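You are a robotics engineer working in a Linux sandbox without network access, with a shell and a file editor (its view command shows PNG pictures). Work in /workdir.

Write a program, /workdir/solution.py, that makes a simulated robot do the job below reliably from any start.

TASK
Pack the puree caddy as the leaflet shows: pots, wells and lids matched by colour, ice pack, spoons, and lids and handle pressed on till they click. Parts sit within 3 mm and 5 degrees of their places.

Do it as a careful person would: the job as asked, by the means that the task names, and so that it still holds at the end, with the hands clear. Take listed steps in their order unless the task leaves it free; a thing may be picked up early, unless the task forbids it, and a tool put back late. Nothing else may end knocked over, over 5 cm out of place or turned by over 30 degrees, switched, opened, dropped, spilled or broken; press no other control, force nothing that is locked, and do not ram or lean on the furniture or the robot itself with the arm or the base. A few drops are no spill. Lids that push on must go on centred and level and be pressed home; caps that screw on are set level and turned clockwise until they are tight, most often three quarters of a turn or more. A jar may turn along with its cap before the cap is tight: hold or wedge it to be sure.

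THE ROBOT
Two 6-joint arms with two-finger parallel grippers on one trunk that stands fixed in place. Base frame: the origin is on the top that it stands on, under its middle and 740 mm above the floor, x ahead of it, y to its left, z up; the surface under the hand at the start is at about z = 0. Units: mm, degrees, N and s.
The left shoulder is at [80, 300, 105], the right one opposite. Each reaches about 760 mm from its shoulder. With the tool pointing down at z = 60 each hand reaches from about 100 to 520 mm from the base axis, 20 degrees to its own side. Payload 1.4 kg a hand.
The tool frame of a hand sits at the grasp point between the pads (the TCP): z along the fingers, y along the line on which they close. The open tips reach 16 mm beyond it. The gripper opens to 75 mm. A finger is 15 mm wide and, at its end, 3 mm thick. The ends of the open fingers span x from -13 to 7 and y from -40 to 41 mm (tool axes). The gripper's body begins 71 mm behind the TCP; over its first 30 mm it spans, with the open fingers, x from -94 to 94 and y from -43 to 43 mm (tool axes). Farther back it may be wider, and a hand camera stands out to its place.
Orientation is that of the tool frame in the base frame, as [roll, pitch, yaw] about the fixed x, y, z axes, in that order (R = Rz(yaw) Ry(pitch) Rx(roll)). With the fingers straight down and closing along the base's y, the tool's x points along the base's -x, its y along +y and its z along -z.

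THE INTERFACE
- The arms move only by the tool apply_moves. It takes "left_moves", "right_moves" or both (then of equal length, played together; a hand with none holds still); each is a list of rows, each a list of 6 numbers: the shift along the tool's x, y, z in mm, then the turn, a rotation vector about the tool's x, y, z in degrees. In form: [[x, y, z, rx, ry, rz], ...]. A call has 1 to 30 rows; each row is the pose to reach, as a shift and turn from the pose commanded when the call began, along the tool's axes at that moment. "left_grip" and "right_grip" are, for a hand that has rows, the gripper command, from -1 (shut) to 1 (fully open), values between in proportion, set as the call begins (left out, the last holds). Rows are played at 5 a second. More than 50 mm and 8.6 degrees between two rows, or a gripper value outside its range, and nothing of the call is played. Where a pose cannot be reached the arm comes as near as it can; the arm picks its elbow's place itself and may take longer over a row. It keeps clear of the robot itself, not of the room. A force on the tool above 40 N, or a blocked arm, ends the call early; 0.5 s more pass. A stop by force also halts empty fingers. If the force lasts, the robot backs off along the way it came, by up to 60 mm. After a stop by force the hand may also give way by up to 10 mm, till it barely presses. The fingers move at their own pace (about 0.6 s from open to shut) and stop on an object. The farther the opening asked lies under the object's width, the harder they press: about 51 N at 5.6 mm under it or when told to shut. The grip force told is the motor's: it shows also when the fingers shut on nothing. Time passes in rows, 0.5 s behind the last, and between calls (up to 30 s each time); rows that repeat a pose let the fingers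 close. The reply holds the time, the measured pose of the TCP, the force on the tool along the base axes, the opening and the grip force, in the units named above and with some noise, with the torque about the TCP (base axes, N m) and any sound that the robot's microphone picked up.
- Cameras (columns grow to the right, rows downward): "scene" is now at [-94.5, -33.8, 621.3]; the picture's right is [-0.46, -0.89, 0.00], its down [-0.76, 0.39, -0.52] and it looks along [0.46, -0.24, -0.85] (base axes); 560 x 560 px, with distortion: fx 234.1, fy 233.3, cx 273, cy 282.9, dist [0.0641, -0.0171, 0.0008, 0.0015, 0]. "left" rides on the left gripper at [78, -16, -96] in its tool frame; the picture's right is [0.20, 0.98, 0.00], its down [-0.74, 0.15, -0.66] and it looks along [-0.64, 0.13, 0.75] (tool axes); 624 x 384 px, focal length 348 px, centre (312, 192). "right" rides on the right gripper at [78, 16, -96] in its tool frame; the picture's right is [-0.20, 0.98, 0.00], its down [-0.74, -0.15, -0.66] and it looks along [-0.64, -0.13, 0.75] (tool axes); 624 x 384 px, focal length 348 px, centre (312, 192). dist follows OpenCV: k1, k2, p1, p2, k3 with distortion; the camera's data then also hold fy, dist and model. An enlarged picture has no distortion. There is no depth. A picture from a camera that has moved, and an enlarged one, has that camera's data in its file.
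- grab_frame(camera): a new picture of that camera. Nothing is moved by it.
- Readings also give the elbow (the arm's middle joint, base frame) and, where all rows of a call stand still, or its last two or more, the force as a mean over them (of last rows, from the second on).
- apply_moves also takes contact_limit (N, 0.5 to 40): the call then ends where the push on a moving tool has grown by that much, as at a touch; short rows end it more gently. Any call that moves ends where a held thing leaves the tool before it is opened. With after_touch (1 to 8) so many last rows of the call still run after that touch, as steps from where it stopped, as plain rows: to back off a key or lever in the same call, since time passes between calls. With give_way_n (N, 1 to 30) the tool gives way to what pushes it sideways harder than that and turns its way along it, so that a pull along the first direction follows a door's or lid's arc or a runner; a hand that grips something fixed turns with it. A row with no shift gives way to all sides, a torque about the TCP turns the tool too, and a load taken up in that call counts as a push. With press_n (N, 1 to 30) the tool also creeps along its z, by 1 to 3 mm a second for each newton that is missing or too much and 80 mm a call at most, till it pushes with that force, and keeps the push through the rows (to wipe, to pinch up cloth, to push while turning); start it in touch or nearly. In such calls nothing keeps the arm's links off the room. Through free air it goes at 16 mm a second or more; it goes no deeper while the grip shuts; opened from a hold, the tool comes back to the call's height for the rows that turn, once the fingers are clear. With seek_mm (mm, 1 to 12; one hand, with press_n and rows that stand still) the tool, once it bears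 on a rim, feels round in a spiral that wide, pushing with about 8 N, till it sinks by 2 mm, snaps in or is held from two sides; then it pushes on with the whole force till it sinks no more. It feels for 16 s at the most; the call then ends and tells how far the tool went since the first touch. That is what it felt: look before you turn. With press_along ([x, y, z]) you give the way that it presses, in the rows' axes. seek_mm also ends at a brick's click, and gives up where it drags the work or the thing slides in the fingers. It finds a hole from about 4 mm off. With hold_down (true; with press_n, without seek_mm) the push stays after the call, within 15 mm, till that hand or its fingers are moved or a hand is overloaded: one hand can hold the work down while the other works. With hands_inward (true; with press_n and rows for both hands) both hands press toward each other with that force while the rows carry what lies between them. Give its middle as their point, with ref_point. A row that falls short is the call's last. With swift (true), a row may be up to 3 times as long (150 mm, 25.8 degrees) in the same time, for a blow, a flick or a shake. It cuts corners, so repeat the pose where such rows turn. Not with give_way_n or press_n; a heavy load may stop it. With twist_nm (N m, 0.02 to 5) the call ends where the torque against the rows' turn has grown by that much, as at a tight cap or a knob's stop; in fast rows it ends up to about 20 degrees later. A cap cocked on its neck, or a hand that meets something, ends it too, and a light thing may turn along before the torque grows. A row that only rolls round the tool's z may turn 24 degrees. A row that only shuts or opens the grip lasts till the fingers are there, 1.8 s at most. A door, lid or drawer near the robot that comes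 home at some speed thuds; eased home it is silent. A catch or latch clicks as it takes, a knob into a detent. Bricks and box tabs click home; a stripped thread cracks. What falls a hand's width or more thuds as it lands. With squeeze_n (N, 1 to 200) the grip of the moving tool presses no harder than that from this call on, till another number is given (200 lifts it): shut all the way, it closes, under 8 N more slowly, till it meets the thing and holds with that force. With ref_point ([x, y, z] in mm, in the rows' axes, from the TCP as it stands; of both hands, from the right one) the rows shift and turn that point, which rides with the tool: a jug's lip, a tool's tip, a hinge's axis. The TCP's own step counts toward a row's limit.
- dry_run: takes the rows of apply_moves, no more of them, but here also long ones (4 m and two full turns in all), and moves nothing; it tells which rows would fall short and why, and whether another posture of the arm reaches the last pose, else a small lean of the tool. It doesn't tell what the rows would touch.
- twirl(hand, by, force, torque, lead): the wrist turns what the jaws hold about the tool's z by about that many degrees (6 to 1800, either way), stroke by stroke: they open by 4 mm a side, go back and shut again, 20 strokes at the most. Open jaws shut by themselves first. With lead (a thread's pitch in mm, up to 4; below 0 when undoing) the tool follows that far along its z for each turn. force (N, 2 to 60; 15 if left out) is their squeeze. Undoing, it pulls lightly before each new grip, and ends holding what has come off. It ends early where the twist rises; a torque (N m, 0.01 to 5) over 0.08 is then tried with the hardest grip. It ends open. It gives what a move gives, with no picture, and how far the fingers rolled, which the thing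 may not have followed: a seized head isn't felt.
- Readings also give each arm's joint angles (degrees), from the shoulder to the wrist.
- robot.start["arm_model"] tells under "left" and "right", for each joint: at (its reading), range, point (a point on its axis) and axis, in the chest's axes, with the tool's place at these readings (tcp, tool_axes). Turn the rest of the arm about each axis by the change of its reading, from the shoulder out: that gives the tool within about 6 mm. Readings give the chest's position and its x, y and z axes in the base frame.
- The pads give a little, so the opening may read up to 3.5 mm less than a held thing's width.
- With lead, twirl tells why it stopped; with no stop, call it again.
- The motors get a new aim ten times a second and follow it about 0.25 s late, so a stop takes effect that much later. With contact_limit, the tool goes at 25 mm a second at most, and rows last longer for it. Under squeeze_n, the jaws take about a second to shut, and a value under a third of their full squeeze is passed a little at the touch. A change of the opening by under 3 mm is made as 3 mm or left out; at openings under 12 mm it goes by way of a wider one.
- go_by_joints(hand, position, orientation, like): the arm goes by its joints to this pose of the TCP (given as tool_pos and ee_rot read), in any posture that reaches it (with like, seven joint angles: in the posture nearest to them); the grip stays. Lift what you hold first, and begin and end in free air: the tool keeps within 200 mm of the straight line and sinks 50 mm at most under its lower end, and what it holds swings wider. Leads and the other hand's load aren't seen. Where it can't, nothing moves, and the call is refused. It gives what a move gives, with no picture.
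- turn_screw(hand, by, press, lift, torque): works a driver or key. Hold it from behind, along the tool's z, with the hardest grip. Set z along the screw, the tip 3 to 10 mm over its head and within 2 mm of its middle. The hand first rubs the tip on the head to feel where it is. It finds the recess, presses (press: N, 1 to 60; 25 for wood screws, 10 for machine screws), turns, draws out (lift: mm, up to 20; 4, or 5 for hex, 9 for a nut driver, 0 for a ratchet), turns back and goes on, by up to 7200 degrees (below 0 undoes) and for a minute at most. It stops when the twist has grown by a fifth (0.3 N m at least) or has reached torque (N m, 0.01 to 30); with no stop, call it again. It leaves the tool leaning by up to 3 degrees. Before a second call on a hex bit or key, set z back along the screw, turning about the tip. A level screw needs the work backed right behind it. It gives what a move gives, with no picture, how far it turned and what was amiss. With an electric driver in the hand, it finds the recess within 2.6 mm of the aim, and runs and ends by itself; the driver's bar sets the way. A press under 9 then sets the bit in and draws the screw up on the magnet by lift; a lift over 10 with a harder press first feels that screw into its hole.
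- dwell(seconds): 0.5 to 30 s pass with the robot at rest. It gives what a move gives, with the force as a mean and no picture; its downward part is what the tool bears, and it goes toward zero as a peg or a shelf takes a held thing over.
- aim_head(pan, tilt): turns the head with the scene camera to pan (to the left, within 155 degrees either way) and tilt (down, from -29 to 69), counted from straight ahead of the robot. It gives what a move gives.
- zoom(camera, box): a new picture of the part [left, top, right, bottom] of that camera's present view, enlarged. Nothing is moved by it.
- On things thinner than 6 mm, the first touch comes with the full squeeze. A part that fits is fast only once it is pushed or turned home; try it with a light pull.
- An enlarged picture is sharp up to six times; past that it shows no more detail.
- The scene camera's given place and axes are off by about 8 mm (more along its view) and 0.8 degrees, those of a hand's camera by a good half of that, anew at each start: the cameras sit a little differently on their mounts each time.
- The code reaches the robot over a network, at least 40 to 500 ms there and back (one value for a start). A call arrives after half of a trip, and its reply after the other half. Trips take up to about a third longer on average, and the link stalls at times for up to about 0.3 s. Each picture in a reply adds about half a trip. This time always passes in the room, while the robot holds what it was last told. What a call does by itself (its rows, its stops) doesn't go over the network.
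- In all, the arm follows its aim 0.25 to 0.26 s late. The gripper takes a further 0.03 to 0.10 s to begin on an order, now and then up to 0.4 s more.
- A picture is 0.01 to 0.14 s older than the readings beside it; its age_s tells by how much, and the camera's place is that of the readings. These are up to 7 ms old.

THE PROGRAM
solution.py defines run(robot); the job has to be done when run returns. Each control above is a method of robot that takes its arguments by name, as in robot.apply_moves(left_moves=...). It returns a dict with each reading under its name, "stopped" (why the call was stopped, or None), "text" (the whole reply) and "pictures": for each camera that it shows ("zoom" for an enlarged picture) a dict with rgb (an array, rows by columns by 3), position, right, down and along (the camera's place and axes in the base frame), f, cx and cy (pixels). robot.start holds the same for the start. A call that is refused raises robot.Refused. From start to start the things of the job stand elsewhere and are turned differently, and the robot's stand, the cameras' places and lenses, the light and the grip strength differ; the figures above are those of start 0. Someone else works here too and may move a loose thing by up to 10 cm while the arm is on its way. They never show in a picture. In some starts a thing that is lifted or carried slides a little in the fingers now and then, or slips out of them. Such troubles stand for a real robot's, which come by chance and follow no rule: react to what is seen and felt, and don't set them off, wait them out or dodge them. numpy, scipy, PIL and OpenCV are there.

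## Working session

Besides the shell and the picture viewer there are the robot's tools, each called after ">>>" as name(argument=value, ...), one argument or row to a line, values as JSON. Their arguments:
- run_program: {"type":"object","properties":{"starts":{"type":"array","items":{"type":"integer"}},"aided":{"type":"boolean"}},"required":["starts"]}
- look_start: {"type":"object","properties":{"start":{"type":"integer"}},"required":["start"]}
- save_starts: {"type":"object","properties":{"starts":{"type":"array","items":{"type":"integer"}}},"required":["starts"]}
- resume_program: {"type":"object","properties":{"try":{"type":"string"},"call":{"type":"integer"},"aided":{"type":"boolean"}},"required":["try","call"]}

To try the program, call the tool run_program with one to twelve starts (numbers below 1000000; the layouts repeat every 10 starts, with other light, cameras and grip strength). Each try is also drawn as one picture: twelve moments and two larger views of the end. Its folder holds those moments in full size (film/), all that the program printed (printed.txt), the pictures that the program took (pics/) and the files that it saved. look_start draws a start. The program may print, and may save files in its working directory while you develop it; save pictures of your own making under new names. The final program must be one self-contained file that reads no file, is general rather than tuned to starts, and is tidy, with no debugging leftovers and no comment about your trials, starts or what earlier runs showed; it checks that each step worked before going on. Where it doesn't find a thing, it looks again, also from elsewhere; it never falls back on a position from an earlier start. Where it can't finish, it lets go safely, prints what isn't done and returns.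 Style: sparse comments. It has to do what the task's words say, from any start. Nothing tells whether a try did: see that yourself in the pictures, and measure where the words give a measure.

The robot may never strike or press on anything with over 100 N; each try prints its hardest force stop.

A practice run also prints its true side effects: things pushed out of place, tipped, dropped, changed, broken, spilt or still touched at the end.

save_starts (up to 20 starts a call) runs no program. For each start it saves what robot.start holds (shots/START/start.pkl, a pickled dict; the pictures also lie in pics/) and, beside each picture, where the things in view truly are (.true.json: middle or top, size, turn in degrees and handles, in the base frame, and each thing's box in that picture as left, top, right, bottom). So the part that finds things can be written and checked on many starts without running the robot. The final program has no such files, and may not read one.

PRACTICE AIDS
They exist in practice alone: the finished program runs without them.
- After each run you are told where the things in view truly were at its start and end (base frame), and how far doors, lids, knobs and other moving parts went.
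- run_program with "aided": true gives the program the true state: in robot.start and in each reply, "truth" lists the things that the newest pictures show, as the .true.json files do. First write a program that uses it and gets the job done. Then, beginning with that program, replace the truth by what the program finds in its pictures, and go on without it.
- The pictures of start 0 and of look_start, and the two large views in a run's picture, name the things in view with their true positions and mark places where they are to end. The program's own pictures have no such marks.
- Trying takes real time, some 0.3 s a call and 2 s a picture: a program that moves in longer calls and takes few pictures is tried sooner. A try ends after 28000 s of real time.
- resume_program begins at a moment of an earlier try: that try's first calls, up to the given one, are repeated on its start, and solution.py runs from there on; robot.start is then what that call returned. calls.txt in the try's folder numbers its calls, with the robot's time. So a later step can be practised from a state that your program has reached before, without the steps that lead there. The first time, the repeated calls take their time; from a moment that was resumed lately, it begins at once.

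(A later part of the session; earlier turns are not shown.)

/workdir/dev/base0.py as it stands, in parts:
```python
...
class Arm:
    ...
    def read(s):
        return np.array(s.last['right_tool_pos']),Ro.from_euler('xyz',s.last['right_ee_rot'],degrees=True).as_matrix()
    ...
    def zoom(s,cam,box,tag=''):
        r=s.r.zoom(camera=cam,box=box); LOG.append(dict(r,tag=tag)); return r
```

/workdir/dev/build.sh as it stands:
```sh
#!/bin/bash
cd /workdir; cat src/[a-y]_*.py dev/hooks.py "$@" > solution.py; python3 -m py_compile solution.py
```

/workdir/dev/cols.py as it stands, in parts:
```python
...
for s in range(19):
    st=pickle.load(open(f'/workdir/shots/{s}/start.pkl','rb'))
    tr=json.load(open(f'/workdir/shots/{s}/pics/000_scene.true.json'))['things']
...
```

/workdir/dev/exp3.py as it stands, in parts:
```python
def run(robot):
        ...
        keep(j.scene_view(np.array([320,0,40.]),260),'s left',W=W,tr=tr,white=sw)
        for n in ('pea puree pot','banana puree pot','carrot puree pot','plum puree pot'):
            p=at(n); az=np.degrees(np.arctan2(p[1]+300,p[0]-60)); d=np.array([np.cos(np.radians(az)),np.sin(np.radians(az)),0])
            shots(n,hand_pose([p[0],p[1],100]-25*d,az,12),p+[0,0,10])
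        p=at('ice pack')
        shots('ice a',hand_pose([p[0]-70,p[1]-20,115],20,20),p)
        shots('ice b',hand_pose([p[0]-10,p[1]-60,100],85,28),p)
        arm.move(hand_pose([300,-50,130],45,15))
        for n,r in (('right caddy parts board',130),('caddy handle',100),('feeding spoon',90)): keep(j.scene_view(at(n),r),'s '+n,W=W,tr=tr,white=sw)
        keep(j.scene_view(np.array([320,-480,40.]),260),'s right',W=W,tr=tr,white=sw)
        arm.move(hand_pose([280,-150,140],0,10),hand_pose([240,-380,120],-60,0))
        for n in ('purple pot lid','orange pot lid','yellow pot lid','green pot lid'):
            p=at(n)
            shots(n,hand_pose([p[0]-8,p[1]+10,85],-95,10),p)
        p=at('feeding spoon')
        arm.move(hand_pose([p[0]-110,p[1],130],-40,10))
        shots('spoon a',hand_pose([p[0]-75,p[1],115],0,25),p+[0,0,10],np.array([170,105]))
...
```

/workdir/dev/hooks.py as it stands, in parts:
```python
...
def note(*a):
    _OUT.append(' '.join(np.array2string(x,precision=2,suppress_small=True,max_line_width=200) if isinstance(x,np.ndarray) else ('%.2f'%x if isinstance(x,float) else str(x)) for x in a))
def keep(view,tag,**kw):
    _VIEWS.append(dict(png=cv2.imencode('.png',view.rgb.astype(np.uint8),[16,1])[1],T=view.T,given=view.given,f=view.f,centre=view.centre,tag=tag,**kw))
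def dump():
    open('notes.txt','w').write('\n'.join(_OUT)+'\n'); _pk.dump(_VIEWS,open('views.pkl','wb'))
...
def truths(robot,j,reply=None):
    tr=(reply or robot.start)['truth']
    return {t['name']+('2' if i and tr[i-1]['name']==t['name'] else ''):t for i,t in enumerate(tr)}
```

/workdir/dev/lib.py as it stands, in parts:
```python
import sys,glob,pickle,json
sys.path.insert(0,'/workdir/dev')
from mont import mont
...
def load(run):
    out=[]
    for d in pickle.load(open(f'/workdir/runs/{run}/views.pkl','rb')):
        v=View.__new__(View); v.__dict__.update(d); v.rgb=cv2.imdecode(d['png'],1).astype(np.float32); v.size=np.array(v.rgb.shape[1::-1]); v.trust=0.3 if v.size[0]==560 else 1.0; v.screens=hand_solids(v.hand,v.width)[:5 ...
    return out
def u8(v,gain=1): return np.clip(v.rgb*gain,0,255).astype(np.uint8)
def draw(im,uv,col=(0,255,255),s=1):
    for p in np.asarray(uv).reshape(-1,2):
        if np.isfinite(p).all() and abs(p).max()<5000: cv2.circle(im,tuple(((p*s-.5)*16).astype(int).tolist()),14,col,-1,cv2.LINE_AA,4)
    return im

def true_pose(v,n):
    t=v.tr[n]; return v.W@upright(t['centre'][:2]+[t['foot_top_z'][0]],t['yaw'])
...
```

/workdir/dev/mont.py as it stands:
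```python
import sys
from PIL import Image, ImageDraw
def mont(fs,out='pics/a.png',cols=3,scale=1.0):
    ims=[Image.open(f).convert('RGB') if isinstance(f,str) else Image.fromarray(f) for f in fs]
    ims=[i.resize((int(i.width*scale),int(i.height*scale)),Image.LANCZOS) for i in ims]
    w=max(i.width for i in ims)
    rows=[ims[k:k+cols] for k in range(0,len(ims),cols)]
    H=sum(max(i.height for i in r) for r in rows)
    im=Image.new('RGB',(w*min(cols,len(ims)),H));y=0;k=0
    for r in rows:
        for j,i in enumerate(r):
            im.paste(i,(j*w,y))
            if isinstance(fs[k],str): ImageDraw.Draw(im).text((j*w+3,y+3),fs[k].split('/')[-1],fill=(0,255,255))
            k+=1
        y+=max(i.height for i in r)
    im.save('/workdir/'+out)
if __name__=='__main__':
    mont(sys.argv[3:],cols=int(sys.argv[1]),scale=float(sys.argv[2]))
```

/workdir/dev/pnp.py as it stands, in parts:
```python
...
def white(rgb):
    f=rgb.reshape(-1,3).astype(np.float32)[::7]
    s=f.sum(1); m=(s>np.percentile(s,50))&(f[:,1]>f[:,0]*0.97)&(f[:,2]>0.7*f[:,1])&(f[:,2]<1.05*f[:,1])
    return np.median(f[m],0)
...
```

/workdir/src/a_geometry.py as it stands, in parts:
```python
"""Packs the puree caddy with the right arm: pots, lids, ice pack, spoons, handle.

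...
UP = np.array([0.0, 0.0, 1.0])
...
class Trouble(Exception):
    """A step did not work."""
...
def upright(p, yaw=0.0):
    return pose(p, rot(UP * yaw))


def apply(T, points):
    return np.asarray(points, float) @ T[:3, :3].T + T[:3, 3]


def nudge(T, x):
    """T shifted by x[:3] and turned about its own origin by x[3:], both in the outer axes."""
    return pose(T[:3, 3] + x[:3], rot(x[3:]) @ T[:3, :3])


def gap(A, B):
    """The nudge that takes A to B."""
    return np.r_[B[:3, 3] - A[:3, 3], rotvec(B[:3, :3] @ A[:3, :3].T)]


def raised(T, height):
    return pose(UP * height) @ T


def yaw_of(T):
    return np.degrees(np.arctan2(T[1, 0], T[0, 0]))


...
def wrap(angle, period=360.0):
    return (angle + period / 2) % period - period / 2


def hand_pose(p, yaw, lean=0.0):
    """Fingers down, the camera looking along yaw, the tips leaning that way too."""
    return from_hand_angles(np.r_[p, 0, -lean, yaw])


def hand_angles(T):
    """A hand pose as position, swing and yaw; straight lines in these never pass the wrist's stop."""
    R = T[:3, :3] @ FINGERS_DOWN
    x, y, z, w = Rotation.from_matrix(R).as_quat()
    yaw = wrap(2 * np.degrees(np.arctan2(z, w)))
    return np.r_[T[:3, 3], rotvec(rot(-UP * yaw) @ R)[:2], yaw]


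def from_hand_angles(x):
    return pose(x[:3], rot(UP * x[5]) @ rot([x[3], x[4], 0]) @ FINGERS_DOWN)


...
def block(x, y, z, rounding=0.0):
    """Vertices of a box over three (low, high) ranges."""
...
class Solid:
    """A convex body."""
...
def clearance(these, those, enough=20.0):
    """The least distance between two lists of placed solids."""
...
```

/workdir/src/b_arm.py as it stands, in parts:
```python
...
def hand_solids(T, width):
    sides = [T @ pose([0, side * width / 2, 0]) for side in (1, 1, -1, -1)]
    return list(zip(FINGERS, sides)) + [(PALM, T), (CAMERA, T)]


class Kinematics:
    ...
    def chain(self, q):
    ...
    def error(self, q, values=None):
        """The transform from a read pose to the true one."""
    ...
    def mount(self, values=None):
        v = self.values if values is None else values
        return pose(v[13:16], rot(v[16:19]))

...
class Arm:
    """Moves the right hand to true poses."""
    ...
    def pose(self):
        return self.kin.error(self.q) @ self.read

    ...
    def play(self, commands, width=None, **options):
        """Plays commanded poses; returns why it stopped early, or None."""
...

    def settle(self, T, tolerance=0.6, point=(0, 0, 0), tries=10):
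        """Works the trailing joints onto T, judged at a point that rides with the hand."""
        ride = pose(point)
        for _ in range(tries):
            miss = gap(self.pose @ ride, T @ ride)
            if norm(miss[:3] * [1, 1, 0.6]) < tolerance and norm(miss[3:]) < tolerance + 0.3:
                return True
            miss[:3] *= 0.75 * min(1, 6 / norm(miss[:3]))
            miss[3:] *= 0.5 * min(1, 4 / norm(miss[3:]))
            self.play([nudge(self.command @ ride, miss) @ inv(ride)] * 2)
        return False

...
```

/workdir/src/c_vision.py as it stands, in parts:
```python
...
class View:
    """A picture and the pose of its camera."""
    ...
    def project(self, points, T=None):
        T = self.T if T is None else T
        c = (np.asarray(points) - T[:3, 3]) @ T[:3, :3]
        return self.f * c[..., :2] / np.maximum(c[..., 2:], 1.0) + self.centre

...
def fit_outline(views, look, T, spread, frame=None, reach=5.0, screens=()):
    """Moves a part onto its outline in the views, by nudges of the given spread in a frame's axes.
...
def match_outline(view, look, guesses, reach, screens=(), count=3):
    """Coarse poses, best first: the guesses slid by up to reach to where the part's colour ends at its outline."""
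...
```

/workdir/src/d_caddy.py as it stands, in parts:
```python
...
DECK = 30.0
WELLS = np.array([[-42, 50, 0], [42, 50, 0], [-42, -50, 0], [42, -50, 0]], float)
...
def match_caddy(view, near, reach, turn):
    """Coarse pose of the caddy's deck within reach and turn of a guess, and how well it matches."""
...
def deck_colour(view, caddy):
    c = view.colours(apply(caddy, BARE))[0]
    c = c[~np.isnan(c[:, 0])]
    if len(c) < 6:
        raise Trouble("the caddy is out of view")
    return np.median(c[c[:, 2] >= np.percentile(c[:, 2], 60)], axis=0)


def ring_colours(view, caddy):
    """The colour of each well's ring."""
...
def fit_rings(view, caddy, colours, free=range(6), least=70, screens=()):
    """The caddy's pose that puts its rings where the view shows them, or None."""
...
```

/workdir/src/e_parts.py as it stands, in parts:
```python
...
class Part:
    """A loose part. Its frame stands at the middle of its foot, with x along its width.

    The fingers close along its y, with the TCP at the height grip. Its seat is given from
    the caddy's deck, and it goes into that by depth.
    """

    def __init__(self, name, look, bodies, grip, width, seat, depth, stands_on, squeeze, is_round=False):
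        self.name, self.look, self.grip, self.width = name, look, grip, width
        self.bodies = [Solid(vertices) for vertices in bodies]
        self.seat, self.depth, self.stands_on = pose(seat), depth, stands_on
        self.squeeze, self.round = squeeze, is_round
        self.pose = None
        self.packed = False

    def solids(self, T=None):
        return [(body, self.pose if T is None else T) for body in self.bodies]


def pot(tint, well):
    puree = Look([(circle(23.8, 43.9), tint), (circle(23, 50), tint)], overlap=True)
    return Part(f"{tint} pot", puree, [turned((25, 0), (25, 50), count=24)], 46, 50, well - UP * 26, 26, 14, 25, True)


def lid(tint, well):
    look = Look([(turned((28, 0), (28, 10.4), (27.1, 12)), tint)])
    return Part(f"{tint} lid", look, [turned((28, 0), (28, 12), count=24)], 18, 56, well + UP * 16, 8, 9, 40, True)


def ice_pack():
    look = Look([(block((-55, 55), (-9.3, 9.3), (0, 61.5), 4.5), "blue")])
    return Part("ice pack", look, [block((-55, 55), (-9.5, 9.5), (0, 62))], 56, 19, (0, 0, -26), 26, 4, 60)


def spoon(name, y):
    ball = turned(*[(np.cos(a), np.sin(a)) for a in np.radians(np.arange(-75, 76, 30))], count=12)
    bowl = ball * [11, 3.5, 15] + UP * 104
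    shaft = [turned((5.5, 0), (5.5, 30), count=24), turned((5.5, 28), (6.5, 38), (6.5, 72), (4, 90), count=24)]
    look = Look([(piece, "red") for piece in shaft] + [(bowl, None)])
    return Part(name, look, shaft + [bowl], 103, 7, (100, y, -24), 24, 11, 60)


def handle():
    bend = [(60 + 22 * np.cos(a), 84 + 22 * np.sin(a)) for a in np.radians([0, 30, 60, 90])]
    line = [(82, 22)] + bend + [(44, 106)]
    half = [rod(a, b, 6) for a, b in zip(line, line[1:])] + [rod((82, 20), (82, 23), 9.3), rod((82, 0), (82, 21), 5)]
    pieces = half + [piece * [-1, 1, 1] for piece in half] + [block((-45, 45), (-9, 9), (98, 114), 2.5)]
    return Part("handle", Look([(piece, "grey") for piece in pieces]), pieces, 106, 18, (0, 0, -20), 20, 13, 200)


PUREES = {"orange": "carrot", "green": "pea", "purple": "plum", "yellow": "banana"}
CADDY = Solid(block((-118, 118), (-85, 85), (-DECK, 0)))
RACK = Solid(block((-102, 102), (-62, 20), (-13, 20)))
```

```bash
cd /workdir && python3 - <<'E'
s=open('src/b_arm.py').read()
i=s.index('    def settle(')
s=s[:i]+'''    def steer(self, T, point, rise=None, **options):
        """One step that works the trailing joints toward T, judged at a point that rides with the hand."""
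        ride = pose(point)
        miss = gap(self.pose @ ride, T @ ride)
        miss[:3] *= 0.7 * min(1, 6 / (norm(miss[:3 if rise is None else 2]) + 1e-9))
        miss[3:] *= 0.5 * min(1, 4 / (norm(miss[3:]) + 1e-9))
        if rise is not None:
            miss[2] = rise
        return self.play([nudge(self.command @ ride, miss) @ inv(ride)] * 2, **options)

    def settle(self, T, point=(0, 0, 0), tolerance=0.6, tries=10):
        for _ in range(tries):
            miss = gap(self.pose @ pose(point), T @ pose(point))
            if norm(miss[:3] * [1, 1, 0.6]) < tolerance and norm(miss[3:]) < tolerance + 0.3:
                return True
            if self.steer(T, point):
                break
        return False

    def grip(self, width, **options):
        self.play([self.command] * 5, width=width, **options)

    def solids(self):
        """The hand and the links, roughly."""
        joints = self.kin.chain(self.q)[2]
        ball = block((-45, 45), (-45, 45), (-45, 45), 40)
        links = [(Solid(np.vstack([ball + a, ball + b])), np.eye(4)) for a, b in zip(joints, joints[1:])]
        return hand_solids(self.pose, self.width) + links


'''
open('src/b_arm.py','w').write(s)

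s=open('src/e_parts.py').read()
s=s.replace('''    The fingers close along its y, with the TCP at the height grip. Its seat is given from
    the caddy's deck, and it goes into that by depth.''','''    The fingers close along its y. grip is the height of the hold on the part and how far beyond
    the TCP that lies. Its seat is given from the caddy's deck, and it goes into that by depth.''')
s=s.replace("46, 50, well","(40, 5), 50, well").replace("18, 56, well","(7, 10.5), 56, well").replace("56, 19, (0","(50, 3), 19, (0").replace("103, 7, (100","(103, 3), 7, (100").replace("106, 18, (0","(106, 2), 18, (0")
s=s.replace('''        return [(body, self.pose if T is None else T) for body in self.bodies]
''','''        return [(body, self.pose if T is None else T) for body in self.bodies]

    def grasp(self, T, yaw, lean):
        """The hand's pose that holds the part when it stands at T."""
        hand = hand_pose(apply(T, UP * self.grip[0]), yaw, lean) @ pose([3, 0, -self.grip[1]])
        return raised(hand, max(0, T[2, 3] + 1.5 - apply(hand, [[6, 0, 16], [-12, 0, 16]])[:, 2].min()))
''')
s+='''FURNITURE = [(Solid(block(*ranges)), np.eye(4)) for ranges in (
    ((485, 800), (-600, 100), (0, 300)), ((150, 450), (-900, -625), (0, 100)), ((10, 110), (-350, -250), (0, 150)))]


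def level(z):
    """Everything below a height."""
    return [(TABLE, pose(UP * z))]

'''
s=s.replace("RACK =","TABLE = Solid(block((-200, 900), (-1000, 600), (-60, 0)))\nRACK =")
open('src/e_parts.py','w').write(s)
E
cat > src/f_job.py <<'E'
# ---------------------------------------------------------------- the job

class Job:
    def __init__(self, robot):
        self.robot = robot
        self.arm = Arm(robot)
        self.kin = self.arm.kin
        self.home = self.arm.pose
        self.scene = robot.start["pictures"]["scene"]
        self.scene_fix = np.eye(4)
        self.white = {"scene": np.ones(3), "hand": np.ones(3)}
        self.caddy = self.rack = self.carried = self.held = None
        self.parts = []

    # -- looking

    def hand_view(self, points=None):
        """The hand camera's picture, enlarged round the points if there are any."""
        if points is None:
            picture = self.robot.grab_frame(camera="right")["pictures"]["right"]
        else:
            wide = View(self.robot.start["pictures"]["right"])
            uv = wide.project(points, self.arm.pose @ inv(self.first_read) @ wide.given @ self.kin.mount())
            low, high = np.clip([uv.min(0) - 30, uv.max(0) + 30], 0, wide.size)
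            half = wide.size / 2 * np.clip(((high - low) / wide.size).max(), 0.35, 1)
            middle = np.clip((low + high) / 2, half, wide.size - half)
            picture = self.robot.zoom(camera="right", box=[int(v) for v in np.r_[middle - half, middle + half]])
            picture = picture["pictures"]["zoom"]
        view = View(picture, self.kin.error(self.arm.q), self.kin.mount())
        view.white, view.screens = self.white["hand"], hand_solids(self.arm.pose, self.arm.width)[:5]
        return view

    def scene_view(self, centre, radius):
        """An enlarged picture of what lies within radius of a point."""
        wide = View(self.scene, self.scene_fix)
        half = np.clip(wide.f * radius / norm(centre - wide.T[:3, 3]), 47, 270)
        middle = np.clip(wide.project(centre), half, wide.size - half)
        box = [int(v) for v in np.r_[middle - half, middle + half]]
        view = View(self.robot.zoom(camera="scene", box=box)["pictures"]["zoom"], self.scene_fix)
        view.white, view.screens, view.trust = self.white["scene"], self.arm.solids(), 0.3
        return view

    def close_view(self, part, T):
        return self.hand_view(np.vstack([apply(T, vertices) for vertices, _ in part.look.pieces]))

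    def others(self, *apart):
        """The solids of everything whose place is known, but for these parts."""
        solids = [(CADDY, self.caddy)] + ([] if self.rack is None else [(RACK, self.rack)])
        for part in self.parts:
            if part.pose is not None and part not in apart and part is not self.carried:
                solids += part.solids()
        return solids

    def find(self, part, views, near=None, reach=0, turns=(0,)):
        """Looks for a standing part within reach of a guess, and keeps its pose if it is there."""
        near = part.pose if near is None else near
        screens = self.others(part) + level(near[2, 3] + part.sunk)
        guesses = [near]
        if reach:
            guesses = [nudge(near, np.r_[0, 0, 0, 0, 0, turn]) for turn in turns]
            guesses = match_outline(views[0], part.look, guesses, reach, screens, 5)
        fits = [fit_outline(views, part.look, T, [6, 6, 0.5, 0, 0, 0 if part.round else 4], screens=screens) for T in guesses]
        taken = [other.pose for other in self.parts if other is not part and other.pose is not None and other.depth == part.depth]
        fits = [(share ** 2 * length, T) for T, share, length in fits if share > 0.6 and length > 50
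                and all(norm(gap(T, other)[:3]) > 20 for other in taken)]
        if fits:
            part.pose = max(fits, key=lambda fit: fit[0])[1]
        return bool(fits)

    # -- calibration

    def calibrate(self):
        arm, kin = self.arm, self.kin
        self.first_read = arm.read
        ahead = upright([290, -240, DECK], -90)
        score, caddy = match_caddy(self.scene_view(ahead[:3, 3], 400), ahead, 220, 40)
        scene = self.scene_view(caddy[:3, 3], 150)
        score, caddy = match_caddy(scene, caddy, 16, 4)
        scene.white = self.white["scene"] = deck_colour(scene, caddy)
        self.colours = ring_colours(scene, caddy)
        in_scene = fit_rings(scene, caddy, self.colours)
        if in_scene is None:
            raise Trouble("the caddy was not found")
        self.first = [self.scene_view(apply(caddy, [x, 40, 10]), 200) for x in (-260, 250)]
        records, whites = [], []
        # Hand's place from the caddy's middle, height, yaw and lean.
        tour = [(-80, -130, 130, 50, 0), (-60, -80, 80, 45, -8), (-10, -110, 100, 90, 18), (10, -60, 110, 90, 0),
                (45, -30, 85, 95, -10), (0, -30, 100, 60, 15), (-50, -20, 70, 25, 0), (-80, 0, 145, 0, 0),
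                (-60, 0, 70, 0, -12), (-70, 0, 90, 0, 22), (-30, 40, 85, -40, 0), (45, 40, 90, -85, -10),
                (0, 50, 100, -90, 22), (40, 140, 125, -65, 0), (10, 90, 135, -70, 20), (-40, 110, 120, -45, 15)]
        middle = caddy[:3, 3] * [1, 1, 0]
        for x, y, z, yaw, lean in tour:
            T = hand_pose(middle + [x, y, z], yaw, lean)
            if kin.margin(T) < 0:
                continue
            arm.move(T)
            view = self.hand_view()
            rough = match_caddy(view, caddy, 30, 6)[1]
            view.white = deck_colour(view, rough)
            seen = fit_rings(view, rough, self.colours)
            if seen is not None:
                records.append((arm.q, view.given, inv(view.T) @ seen))
                whites.append(view.white)
                if len(records) in (1, 3, 6, 9):
                    caddy, _ = self.fit_arm(records, caddy)
        self.caddy, misses = self.fit_arm(records, caddy)
        self.white["hand"] = np.median(whites, axis=0)
        self.scene_fix = self.caddy @ inv(in_scene)
        for view in self.first:
            view.T = self.scene_fix @ view.given
        self.misses = misses

    def fit_arm(self, records, caddy):
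        """Fits the arm's errors and the caddy's place to the caddy's poses as the hand camera saw them."""
        kin = self.kin
        noise = np.array([0.35, 0.35, 0.35, 0.12, 0.12, 0.12])

        def misses(x):
            T = upright([x[0], x[1], DECK], x[2])
            return np.array([gap(T, kin.error(q, x[3:]) @ given @ kin.mount(x[3:]) @ seen) for q, given, seen in records])

        start = np.r_[caddy[:2, 3], yaw_of(caddy), kin.values]
        x = least_squares(lambda x: np.r_[(misses(x) / noise).ravel(), (x[3:] - kin.PRIOR) / kin.SPREAD,
                                          (x[:3] - start[:3]) / [8, 8, 1.5]], start, method="lm", max_nfev=150).x
        kin.values = x[3:]
        return upright([x[0], x[1], DECK], x[2]), misses(x)

    # -- planning

    def moving(self, T, width):
        solids = hand_solids(T, width)
        return solids if self.carried is None else solids + self.carried.solids(T @ self.held)

    def strain(self, T, width, around):
        """How awkward a hand pose is: near a joint's limit or near other things."""
        room = clearance(hand_solids(T, width), around, 12)
        margin = self.kin.margin(T) if room > 2.5 else 0
        return np.inf if margin < 1 else ((12 - room) / 3) ** 2 + (max(0, 9 - margin) / 3) ** 2

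    def choose_grasp(self, part):
        """The easiest hold on the part that serves both where it stands and in its seat."""
        around = self.others(part) + FURNITURE
        seat = self.caddy @ part.seat
        known = {}

        def cost(T, yaw, lean, lift):
            key = T is seat, round(wrap(yaw)), lean
            if key not in known:
                hand = part.grasp(T, yaw, lean)
                towards = np.degrees(np.arctan2(*(T[:3, 3] - self.kin.base)[1::-1]))
                known[key] = (wrap(yaw - towards) / 70) ** 2 + self.strain(hand, part.width + 14, around)
                if known[key] < np.inf:
                    known[key] += self.strain(raised(hand, lift), part.width, around)
            return known[key]

        best = (np.inf, None, None)
        for lean in range(0, 41, 5):
            for turn in range(0, 360, 10 if part.round else 180):
                for twist, extra in part.twists:
                    total = (lean / 12) ** 2 + extra
                    if total < best[0]:
                        total += cost(part.pose, yaw_of(part.pose) + turn, lean, part.sunk + 20)
                    if total < best[0]:
                        total += cost(seat, yaw_of(seat) + turn + twist, lean, part.depth + 12)
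                    if total < best[0]:
                        best = (total, (yaw_of(part.pose) + turn, lean), twist)
        if best[1] is None:
            raise Trouble(f"there is no room to take the {part.name}")
        return best[1:]

    def travel(self, target, speed=150):
        """Goes to a hand pose by the shortest of some routes that keeps clear of everything."""
        arm = self.arm
        around = self.others() + FURNITURE + level(14 if self.carried else 0)
        start = arm.pose

        def room(T):
            return clearance(self.moving(T, arm.width), around, 18)

        def via(T, height, radius):
            out = (T[:3, 3] - self.kin.base) * [1, 1, 0]
            return pose(UP * max(0, height - T[2, 3]) - out * max(0, 1 - radius / norm(out))) @ T

        def poses(route):
            knots = [hand_angles(T) for T in route]
            return [from_hand_angles(x) for a, b in zip(knots, knots[1:])
                    for x in np.linspace(a, b, 2 + int(norm(b - a) / 15))[1:]]

        routes = [[start, via(start, height, radius), via(target, height, radius), target]
                  for height in (0, 90, 110, 130, 150, 170, 190, 210) for radius in (600, 400, 360, 320, 270)]
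        routes = sorted(routes, key=lambda r: sum(norm(gap(a, b)[:3]) for a, b in zip(r, r[1:])))
        ends = [(T[:3, 3], room(T)) for T in (start, target)]
        best = (np.inf, None)
        for route in routes:
            short, way = 0, poses(route)
            for T in way:
                wanted = min([18] + [free - 1 + 0.3 * norm(T[:3, 3] - p) for p, free in ends])
                free = room(T)
                short = max(short, wanted - free if free > 0.5 else np.inf)
                if short >= best[0]:
                    break
            else:
                if all(self.kin.margin(T) > -1 for T in way[::2] + route[1:3]):
                    best = (short, route)
                    if short < 1:
                        break
        if best[0] > 12:
            raise Trouble("there is no free way for the hand")
        return arm.move(*best[1][1:], speed=speed)

E
python3 - <<'E'
s=open('/workdir/src/e_parts.py').read()
s=s.replace('''        self.pose = None
''','''        self.pose = None
        self.sunk, self.twists = 0, [(0, 0), (180, 30)]
''')
open('/workdir/src/e_parts.py','w').write(s)
E
cat > dev/exp4.py <<'E'
def run(robot):
    try:
        j=Job(robot); j.calibrate(); arm=j.arm
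        note(j.colours,j.caddy[:3,3],yaw_of(j.caddy),len(j.misses),j.misses.std(0))
        tr=truths(robot,j); tc=tr['puree caddy']; W=j.caddy@inv(upright(tc['centre'][:2]+[30],tc['yaw']))
        tp=lambda n: W@upright(tr[n]['centre'][:2]+[tr[n]['foot_top_z'][0]],tr[n]['yaw'])
        def K(v,tag,**kw): keep(v,tag,white=v.white,hand=arm.pose,width=arm.width,q=arm.q,W=W,tr=tr,caddy=j.caddy,**kw); return v
        for v in j.first: K(v,'first')
        pots=[pot(PUREES[c],w) for c,w in zip(j.colours,WELLS)]; lids=[lid(c,w) for c,w in zip(j.colours,WELLS)]
        ice=ice_pack(); sp=[spoon('far spoon',52),spoon('near spoon',-52)]; h=handle()
        for p in pots: p.pose=tp(p.name.replace(' ',' puree '))
        for p in lids: p.pose=tp(p.name.replace(' ',' pot ')); p.twists=[(a,0) for a in range(0,360,20)]
        ice.pose=tp('ice pack'); ice.sunk=10; sp[0].pose=tp('feeding spoon'); sp[1].pose=tp('feeding spoon2'); h.pose=tp('caddy handle'); h.sunk=20; h.twists=[(0,0),(180,5)]
        for p in sp: p.sunk=22
        j.rack=h.pose.copy(); j.parts=pots+lids+[ice]+sp+[h]
        for p in [pots[1],lids[1],ice,sp[0],h]:
            (yaw,lean),twist=j.choose_grasp(p); note('==',p.name,yaw,lean,twist)
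            back=pose([10,0,-55])
            j.travel(p.grasp(p.pose,yaw,lean)@back)
            v=K(j.close_view(p,p.pose),p.name+' look',T=None) if 0 else K(j.close_view(p,p.pose),p.name+' look',P=p.pose); old=p.pose
            s=K(j.scene_view(apply(p.pose,p.look.middle),110),p.name+' look s',P=p.pose)
            note('found',j.find(p,[v] if p.round else [v,s]),gap(old,p.pose))
            G=p.grasp(p.pose,yaw,lean)
            arm.move(G@pose([0,0,-22]),width=p.width+14); arm.settle(G@pose([0,0,-22]),tolerance=1.2); 
            off=arm.command@inv(arm.pose)
            arm.play([off@G@pose([0,0,-z]) for z in (16,10,4,4)]); note(' arrive',gap(G,arm.pose))
            note(' settle',arm.settle(G),gap(G,arm.pose),arm.force)
            v=K(j.close_view(p,p.pose),p.name+' pre',P=p.pose); old=p.pose; note('found',j.find(p,[v]),gap(old,p.pose))
            arm.grip(0,squeeze_n=p.squeeze); note(' grip',arm.width,arm.reply['right_grasp_force'],gap(G,arm.pose),arm.force)
            j.carried=p; j.held=inv(arm.pose)@p.pose; foot=j.held[:3,3]; G=arm.pose
            for k in range((p.sunk+20)//6):
                arm.steer(G,foot,6); note('  up',gap(G@j.held,arm.pose@j.held),arm.force,arm.width)
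            def feel(tag):
                P=arm.pose@j.held
                v=K(j.close_view(p,P),p.name+tag,P=P); s=K(j.scene_view(apply(P,p.look.middle),110),p.name+tag+' s',P=P)
                for vv in ([v],[s],[v,s]):
                    T,sh,n=fit_outline(vv,p.look,P,[2,1.5,2,1,3,0 if p.round else 1],arm.pose,screens=j.others()); note('  feel',gap(np.eye(4),inv(arm.pose)@T@inv(j.held)),sh,n)
                if sh>.5: j.held=inv(arm.pose)@T
            feel(' lifted')
            seat=j.caddy@p.seat@upright([0,0,0],twist)
            if p is lids[1]: seat[:3,3]=apply(pots[1].pose,UP*42)
            j.travel(raised(seat,p.depth+12)@inv(j.held))
            arm.settle(raised(seat,p.depth+10)@inv(j.held),j.held[:3,3],1.2)
            feel(' hover')
            v=K(j.hand_view(),p.name+' wide',P=arm.pose@j.held)
            c=fit_rings(v,j.caddy,j.colours,(0,1,5),30,j.others()[1:]+p.solids(arm.pose@j.held)); note(' caddy',None if c is None else gap(j.caddy,c))
            H=seat@inv(j.held); foot=j.held[:3,3]
            note(' settle',arm.settle(raised(H,p.depth+4),foot),gap(seat,arm.pose@j.held))
            z0=arm.pose[2,3]-arm.command[2,3]
            for k in range(22):
                st=arm.steer(H,foot,-3); lag=arm.pose[2,3]-arm.command[2,3]-z0
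                note('  down',gap(seat,arm.pose@j.held),'lag',lag,arm.force)
                if st or lag>(25 if p in lids or p is h else 8): break
            K(j.close_view(p,seat),p.name+' down',P=arm.pose@j.held)
            arm.play([raised(arm.command,max(0,lag-3))]*2)
            arm.grip(p.width+10,squeeze_n=200); p.pose=seat; j.carried=None
            arm.move(arm.pose@back); arm.grip(75)
            v=K(j.close_view(p,p.pose),p.name+' end',P=p.pose); s=K(j.scene_view(apply(p.pose,p.look.middle),110),p.name+' end s',P=p.pose)
            T,sh,n=fit_outline([v,s],p.look,seat,[3,3,4,2,2,0 if p.round else 2],screens=j.others(p)); note(' end',gap(seat,T),sh,n)
            if p.round: p.pose=upright(T[:3,3],yaw_of(T))
    except Exception: note(_tb.format_exc())
    dump()
E
dev/build.sh dev/exp4.py
cat > /tmp/t7.py <<'E'
import sys; sys.path.insert(0,'/workdir/dev')
from lib import *
import time
class R: pass
for run,s in (('009_start0',0),):
    v=load(run)[0]; r=R(); r.start=pickle.load(open(f'/workdir/shots/{s}/start.pkl','rb'))
    j=Job(r); v.W=np.eye(4); tp=lambda n:true_pose(v,n); j.caddy=raised(tp('puree caddy'),30); j.colours=('orange','green','purple','yellow')
    pots=[pot(PUREES[c],w) for c,w in zip(j.colours,WELLS)]; lids=[lid(c,w) for c,w in zip(j.colours,WELLS)]
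    ice=ice_pack(); sp=[spoon('far spoon',52),spoon('near spoon',-52)]; h=handle()
    for p in pots: p.pose=tp(p.name.replace(' ',' puree '))
    for p in lids: p.pose=tp(p.name.replace(' ',' pot ')); p.twists=[(a,0) for a in range(0,360,20)]
    ice.pose=tp('ice pack'); ice.sunk=10; sp[0].pose=tp('feeding spoon'); sp[1].pose=tp('feeding spoon2'); h.pose=tp('caddy handle'); h.sunk=20; h.twists=[(0,0),(180,5)]
    for p in sp: p.sunk=22
    j.rack=h.pose.copy(); j.parts=pots+lids+[ice]+sp+[h]
    class A:
        width=75; pose=j.arm.pose
        def move(s,*T,**k): print('    route',[hand_angles(t)[[0,1,2]].round().astype(int).tolist() for t in [s.pose,*T]]); s.pose=T[-1]
    j.arm=A()
    for p in j.parts:
        t=time.time()
        try:
            (yaw,lean),twist=j.choose_grasp(p); G=p.grasp(p.pose,yaw,lean); seat=j.caddy@p.seat@upright([0,0,0],twist); held=inv(G)@p.pose
            print(p.name,round(wrap(yaw)),lean,twist,'margins',[round(float(j.kin.margin(T))) for T in (G@pose([10,0,-55]),G,raised(G,p.sunk+20),raised(seat,p.depth+12)@inv(held),seat@inv(held),seat@inv(held)@pose([10,0,-55]))],round(time.time()-t,1))
            j.arm.width=75; j.travel(G@pose([10,0,-55])); j.arm.pose=raised(G,p.sunk+20); j.arm.width=p.width; j.carried=p; j.held=held
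            j.travel(raised(seat,p.depth+12)@inv(held)); j.carried=None; p.pose=seat; j.arm.pose=seat@inv(held)@pose([10,0,-55])
        except Trouble as e: print(p.name,e); j.carried=None; p.pose=j.caddy@p.seat
E
python3 /tmp/t7.py
```

```text
carrot pot -52 0 0 margins [-1, 13, 8, 19, 28, 16] 1.7
    route [[156, -537, 125], [156, -537, 125], [209, -75, 114], [310, 79, 114]]
    route [[316, 71, 79], [287, 29, 130], [332, -198, 130], [332, -198, 87]]
pea pot 18 0 0 margins [12, 23, 19, 19, 28, 16] 1.5
    route [[324, -193, 104], [324, -193, 104], [226, -36, 114], [226, -36, 114]]
    route [[235, -33, 79], [208, -74, 130], [330, -285, 130], [330, -285, 87]]
plum pot 48 0 0 margins [5, 16, 12, 20, 29, 16] 1.5
    route [[321, -288, 104], [321, -288, 104], [314, -37, 114], [314, -37, 114]]
    route [[321, -29, 79], [282, -70, 110], [232, -200, 110], [232, -200, 87]]
banana pot 38 0 0 margins [1, 13, 8, 19, 28, 14] 1.4
    route [[223, -204, 104], [223, -204, 104], [223, 56, 114], [223, 56, 114]]
    route [[231, 62, 79], [196, -11, 130], [230, -282, 130], [230, -282, 87]]
orange lid -20 5 40 margins [25, 37, 32, 25, 29, 17] 0.6
    route [[220, -282, 104], [220, -282, 104], [222, -522, 81], [222, -522, 81]]
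    route [[236, -527, 47], [226, -513, 90], [314, -207, 90], [331, -201, 84]]
green lid -140 0 140 margins [10, 12, 12, 20, 25, 13] 0.5
    route [[317, -206, 118], [314, -207, 118], [306, -411, 90], [335, -424, 82]]
    route [[327, -430, 46], [303, -418, 110], [330, -284, 110], [330, -284, 84]]
purple lid -40 0 80 margins [21, 34, 30, 21, 26, 12] 0.7
    route [[320, -284, 118], [320, -284, 118], [230, -424, 82], [230, -424, 82]]
    route [[238, -430, 46], [238, -430, 90], [232, -200, 90], [232, -200, 84]]
yellow lid 0 25 340 margins [41, 52, 48, 31, 33, 20] 0.6
    route [[225, -206, 118], [225, -206, 118], [286, -528, 73], [286, -528, 73]]
    route [[318, -528, 48], [262, -479, 170], [227, -280, 170], [227, -280, 85]]
ice pack 93 20 0 margins [12, 22, 14, 21, 30, 16] 0.1
ice pack there is no free way for the hand
far spoon -90 20 0 margins [5, 17, 7, 7, 15, 2] 0.1
    route [[196, -268, 110], [196, -268, 110], [395, -408, 164], [395, -408, 164]]
    route [[395, -436, 158], [394, -436, 158], [334, -338, 150], [334, -338, 147]]
near spoon -90 20 0 margins [7, 19, 8, 3, 11, -2] 0.1
    route [[335, -310, 159], [335, -310, 159], [395, -488, 164], [395, -488, 164]]
    route [[395, -516, 158], [287, -446, 158], [230, -336, 150], [230, -336, 147]]
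handle -90 25 180 margins [2, 15, 5, 8, 15, 1] 0.1
handle there is no free way for the hand
```

```bash
cd /workdir && cat >> /tmp/t7.py <<'E'
for yaw,(x,y) in ((93,(420,26)),(93,(340,-60)),(90,(284,-241)),(-90,(284,-241)),(-90,(437,-480)),(-90,(340,-400)),(0,(300,-330)),(-90,(334,-338)),(-90,(232,-338))):
    print(yaw,x,y)
    for lean in (10,20,30,40): print('   ',lean,[round(float(j.kin.margin(hand_pose([x,y,z],yaw,lean)))) for z in range(50,231,20)])
E
python3 /tmp/t7.py | tail -45
```

```text
93 420 26
    10 [8, -3, -90, -90, -90, -90, -90, -90, -90, -90]
    20 [23, 18, 12, 5, -90, -90, -90, -90, -90, -90]
    30 [35, 31, 26, 21, 15, 8, -13, -90, -90, -90]
    40 [47, 43, 38, 34, 29, 24, 18, 11, -8, -90]
93 340 -60
    10 [29, 25, 21, 16, 11, 6, 1, -5, -12, -22]
    20 [37, 33, 29, 24, 19, 15, 10, 4, -1, -8]
    30 [45, 41, 36, 32, 27, 23, 18, 13, 8, 2]
    40 [53, 49, 44, 40, 35, 30, 26, 21, 16, 11]
90 284 -241
    10 [31, 26, 21, 16, 12, 7, 3, -2, -6, -11]
    20 [31, 26, 22, 17, 13, 8, 4, -1, -6, -10]
    30 [31, 26, 21, 16, 12, 7, 3, -2, -6, -11]
    40 [23, 23, 19, 14, 9, 5, 0, -4, -9, -13]
-90 284 -241
    10 [17, 17, 16, 11, 7, 2, -2, -7, -11, -16]
    20 [9, 9, 9, 7, 3, -2, -6, -11, -16, -21]
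    30 [0, 0, 0, 0, -3, -7, -12, -16, -21, -26]
    40 [-9, -9, -9, -9, -9, -13, -18, -23, -27, -32]
-90 437 -480
    10 [22, 18, 13, 8, 3, -3, -11, -90, -90, -90]
    20 [28, 24, 19, 15, 10, 4, -2, -10, -90, -90]
    30 [34, 30, 25, 21, 16, 11, 5, -1, -9, -90]
    40 [39, 35, 31, 26, 21, 17, 12, 6, 0, -8]
-90 340 -400
    10 [31, 27, 22, 17, 13, 8, 4, -1, -6, -12]
    20 [34, 29, 25, 20, 15, 11, 6, 1, -4, -9]
    30 [35, 31, 26, 22, 17, 12, 8, 3, -2, -7]
    40 [35, 31, 27, 22, 18, 13, 8, 4, -1, -6]
0 300 -330
    10 [38, 33, 28, 24, 19, 15, 10, 6, 1, -4]
    20 [43, 42, 37, 33, 28, 24, 19, 15, 11, 6]
    30 [34, 38, 42, 42, 37, 33, 29, 25, 20, 16]
    40 [25, 29, 33, 38, 43, 42, 38, 34, 30, 26]
-90 334 -338
    10 [30, 25, 20, 16, 11, 7, 2, -3, -8, -13]
    20 [29, 25, 20, 16, 11, 7, 2, -3, -8, -13]
    30 [26, 23, 19, 14, 10, 5, 1, -4, -9, -14]
    40 [18, 18, 16, 11, 7, 2, -2, -7, -12, -17]
-90 232 -338
    10 [27, 22, 17, 13, 8, 4, 0, -5, -9, -13]
    20 [26, 21, 17, 12, 8, 3, -1, -5, -10, -14]
    30 [24, 19, 14, 10, 5, 1, -4, -8, -12, -17]
    40 [13, 13, 10, 5, 1, -4, -8, -13, -17, -21]
```

```bash
cd /workdir && python3 - <<'E'
s=open('src/f_job.py').read()
s=s.replace('''    def travel(self''','''    def eased(self, T):
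        """T with the fingers tipped outward just enough to be within reach; an open pot stays level."""
        axis = np.cross(T[:3, 3] - self.kin.base, UP)
        for angle in range(0, 31 if self.carried is None else self.carried.may_tip + 1, 5):
            tipped = nudge(T, np.r_[0, 0, 0, angle * axis / norm(axis)])
            if self.kin.margin(tipped) > 2:
                break
        return tipped

    def travel(self''')
s=s.replace('''        routes = sorted(routes, key=lambda r: sum(norm(gap(a, b)[:3]) for a, b in zip(r, r[1:])))
''','''        routes = {round(sum(norm(gap(a, b)[:3]) for a, b in zip(r, r[1:])), 3): r for r in routes}
''').replace('''        for route in routes:
            short''','''        for _, route in sorted(routes.items()):
            route[1:3] = map(self.eased, route[1:3])
            short''')
s=s.replace("total = (lean / 12) ** 2 + extra","total = (lean / 16) ** 2 + extra")
open('src/f_job.py','w').write(s)
s=open('src/e_parts.py').read()
s=s.replace("self.sunk, self.twists = 0, [(0, 0), (180, 30)]","self.sunk, self.twists = 0, [(0, 0), (180, 30)]\n        self.may_tip = 0 if 'pot' in name else 20")
s=s.replace("(106, 2), 18","(106, -12), 18")
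open('src/e_parts.py','w').write(s)
s=open('/tmp/t7.py').read()
s=s[:s.index('for yaw,(x,y) in')].replace("j.travel(G@pose([10,0,-55]))","j.travel(j.eased(G@pose([10,0,-55])))").replace("j.arm.pose=seat@inv(held)@pose([10,0,-55])","j.arm.pose=j.eased(seat@inv(held)@pose([10,0,-55]))")
open('/tmp/t7.py','w').write(s)
s=open('dev/exp4.py').read()
s=s.replace("j.travel(p.grasp(p.pose,yaw,lean)@back)","j.travel(j.eased(p.grasp(p.pose,yaw,lean)@back))").replace("arm.move(arm.pose@back)","arm.move(arm.pose@pose([0,0,-25]),j.eased(arm.pose@back))")
open('dev/exp4.py','w').write(s)
E
time python3 /tmp/t7.py; dev/build.sh dev/exp4.py
```

```text
carrot pot -52 0 0 margins [-1, 13, 8, 19, 28, 16] 1.6
    route [[156, -537, 125], [156, -537, 125], [310, 79, 114], [310, 79, 114]]
    route [[316, 71, 79], [287, 29, 130], [332, -198, 130], [332, -198, 87]]
pea pot 18 0 0 margins [12, 23, 19, 19, 28, 16] 1.4
    route [[324, -193, 104], [324, -193, 104], [226, -36, 114], [226, -36, 114]]
    route [[235, -33, 79], [208, -74, 130], [330, -285, 130], [330, -285, 87]]
plum pot 48 0 0 margins [5, 16, 12, 20, 29, 16] 1.4
    route [[321, -288, 104], [321, -288, 104], [314, -37, 114], [314, -37, 114]]
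    route [[321, -29, 79], [282, -70, 110], [232, -200, 110], [232, -200, 87]]
banana pot 38 0 0 margins [1, 13, 8, 19, 28, 14] 1.5
    route [[223, -204, 104], [223, -204, 104], [223, 56, 114], [223, 56, 114]]
    route [[231, 62, 79], [196, -11, 130], [230, -282, 130], [230, -282, 87]]
orange lid -20 5 40 margins [25, 37, 32, 25, 29, 17] 0.7
    route [[220, -282, 104], [220, -282, 104], [222, -522, 81], [222, -522, 81]]
    route [[236, -527, 47], [226, -513, 90], [314, -207, 90], [331, -201, 84]]
green lid -10 25 20 margins [46, 44, 47, 45, 45, 37] 0.6
    route [[317, -206, 118], [317, -206, 118], [286, -425, 73], [286, -425, 73]]
    route [[318, -431, 48], [301, -422, 90], [326, -285, 90], [326, -285, 85]]
purple lid -40 0 80 margins [21, 34, 30, 21, 26, 12] 0.9
    route [[294, -290, 110], [294, -290, 110], [230, -424, 82], [230, -424, 82]]
    route [[238, -430, 46], [238, -430, 90], [232, -200, 90], [232, -200, 84]]
yellow lid 0 25 340 margins [41, 52, 48, 31, 33, 20] 0.6
    route [[225, -206, 118], [225, -206, 118], [286, -528, 73], [286, -528, 73]]
    route [[318, -528, 48], [262, -479, 170], [227, -280, 170], [227, -280, 85]]
ice pack 93 25 0 margins [19, 28, 21, 21, 30, 15] 0.1
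ice pack there is no free way for the hand
far spoon -90 20 0 margins [5, 17, 7, 7, 15, 2] 0.1
    route [[196, -268, 110], [196, -268, 110], [395, -408, 164], [395, -408, 164]]
    route [[395, -436, 158], [394, -436, 158], [334, -338, 150], [334, -338, 147]]
near spoon -90 20 0 margins [7, 19, 8, 3, 11, -2] 0.1
    route [[335, -310, 159], [335, -310, 159], [395, -488, 164], [395, -488, 164]]
    route [[395, -516, 158], [362, -495, 170], [230, -336, 170], [230, -336, 147]]
handle -90 25 180 margins [6, 18, 8, 12, 19, 5] 0.1
handle there is no free way for the hand
real	0m13.604s
user	0m13.308s
sys	0m0.246s
```

```bash
cd /workdir && cat > /tmp/t8.py <<'E'
import sys; sys.path.insert(0,'/workdir/dev')
from lib import *
ims=[]
for run in ('009_start0','009_start4'):
    vs=load(run)
    for v in vs:
        if v.tag in('spoon f','s right'):
            im=u8(v,1.5)
            for dx,col in((0,(255,0,0)),(60,(0,255,0)),(120,(0,255,255))):
                for y in(-560,-500): draw(im,v.project(np.linspace([485,y,0],[485+dx,y,260],50)),col)
            for y in (-40,): draw(im,v.project(np.linspace([485,y,0],[485,-560,0],90)),(255,0,255))
            ims.append(im)
mont(ims,'pics/a.png',2,1)
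E
python3 /tmp/t8.py
```

```text
(no output)
```

View /workdir/pics/a.png

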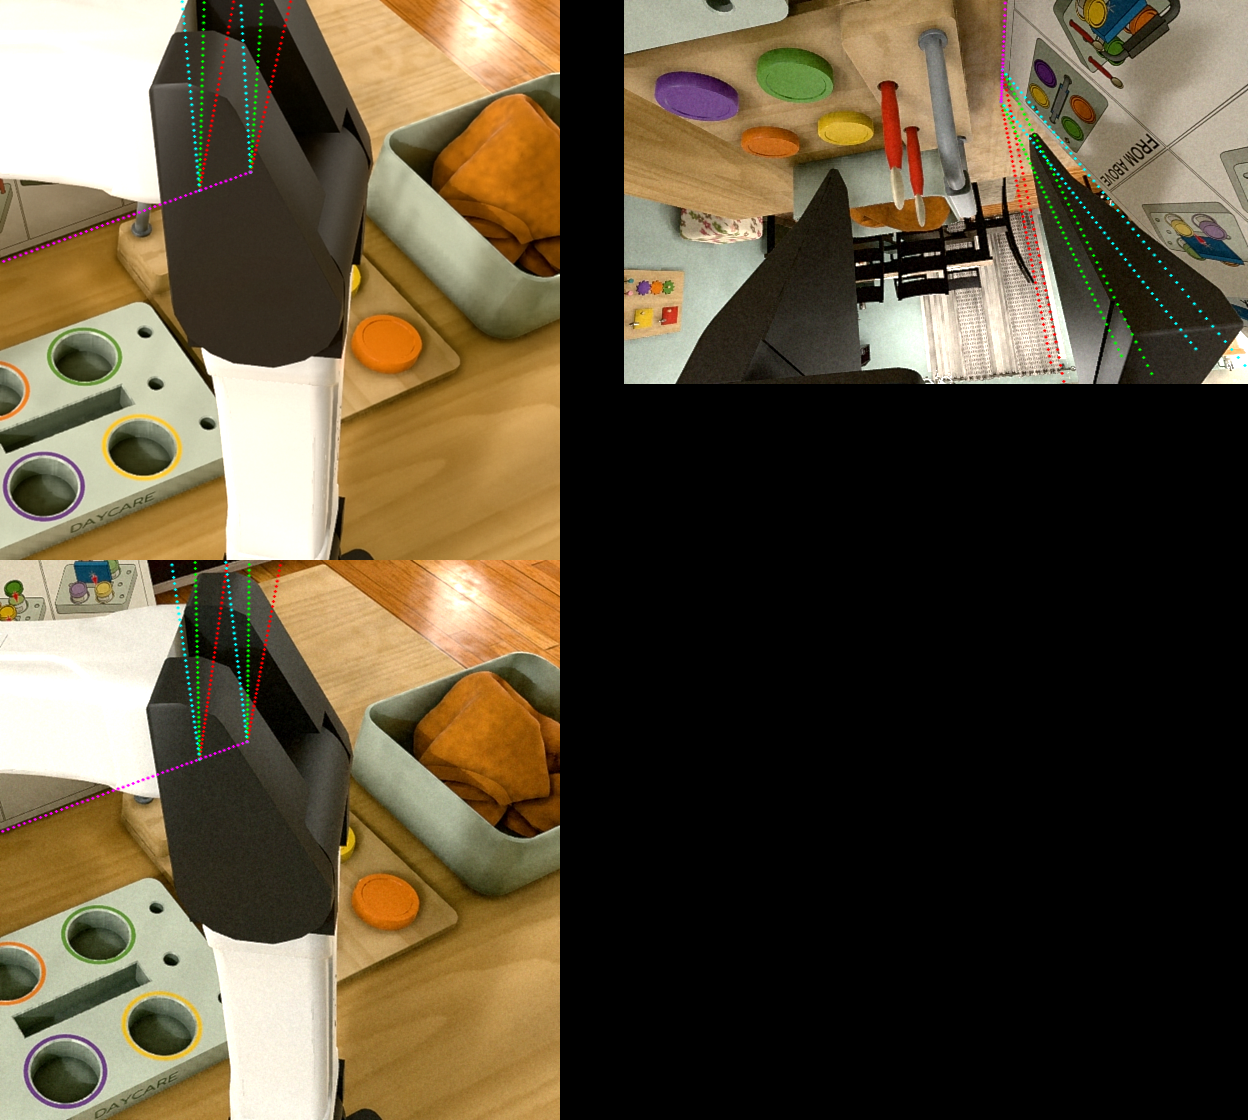

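```bash
cd /workdir && python3 - <<'E'
s=open('src/e_parts.py').read()
i=s.index('FURNITURE =');k=s.index('\n\n\ndef level')
s=s[:i]+'''# Kept clear of: the leaflet's stand, the bin beside the work and the arm's own foot.
FURNITURE = [(Solid(vertices), np.eye(4)) for vertices in (
    np.vstack([block((480, 800), (-530, -50), (0, 1)), block((590, 800), (-530, -50), (0, 280))]),
    block((150, 450), (-900, -625), (0, 100)), block((10, 110), (-350, -250), (0, 150)))]'''+s[k:]
open('src/e_parts.py','w').write(s)
s=open('dev/exp4.py').read()
s=s.replace("            j.travel(j.eased(p.grasp","            arm.grip(min(75,p.width+30)); j.travel(j.eased(p.grasp").replace("; arm.grip(75)\n","\n")
open('dev/exp4.py','w').write(s)
E
sed -i 's/j.arm.width=75;/j.arm.width=min(75,p.width+30);/' /tmp/t7.py; time python3 /tmp/t7.py | tail -12; dev/build.sh dev/exp4.py
```

```text
ice pack 93 25 0 margins [19, 28, 21, 21, 30, 15] 0.1
    route [[196, -268, 110], [196, -268, 110], [422, -10, 101], [422, -10, 101]]
    route [[420, 22, 85], [328, -60, 170], [284, -245, 170], [284, -245, 93]]
far spoon -90 20 0 margins [5, 17, 7, 7, 15, 2] 0.1
    route [[283, -277, 101], [283, -277, 101], [395, -408, 164], [395, -408, 164]]
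    route [[395, -436, 158], [394, -436, 158], [334, -338, 150], [334, -338, 147]]
near spoon -90 20 0 margins [7, 19, 8, 3, 11, -2] 0.1
    route [[335, -310, 159], [335, -310, 159], [395, -488, 164], [395, -488, 164]]
    route [[395, -516, 158], [362, -495, 170], [230, -336, 170], [230, -336, 147]]
handle -90 25 180 margins [6, 18, 8, 12, 19, 5] 0.1
    route [[231, -308, 159], [231, -308, 170], [432, -448, 170], [437, -450, 152]]
handle there is no free way for the hand
real	0m12.562s
user	0m12.609s
sys	0m0.142s
```

```bash
cd /workdir && python3 - <<'E'
s=open('src/f_job.py').read()
s=s.replace("(0, 90, 110, 130, 150, 170, 190, 210) for","(0, 90, 110, 130, 150, 170, 190, 215, 240) for")
open('src/f_job.py','w').write(s)
E
time python3 /tmp/t7.py | tail -3; dev/build.sh dev/exp4.py
```

```text
handle -90 25 180 margins [6, 18, 8, 12, 19, 5] 0.1
    route [[231, -308, 159], [231, -308, 170], [432, -448, 170], [437, -450, 152]]
    route [[437, -482, 147], [384, -457, 240], [284, -239, 240], [284, -239, 136]]
real	0m13.127s
user	0m13.146s
sys	0m0.166s
```

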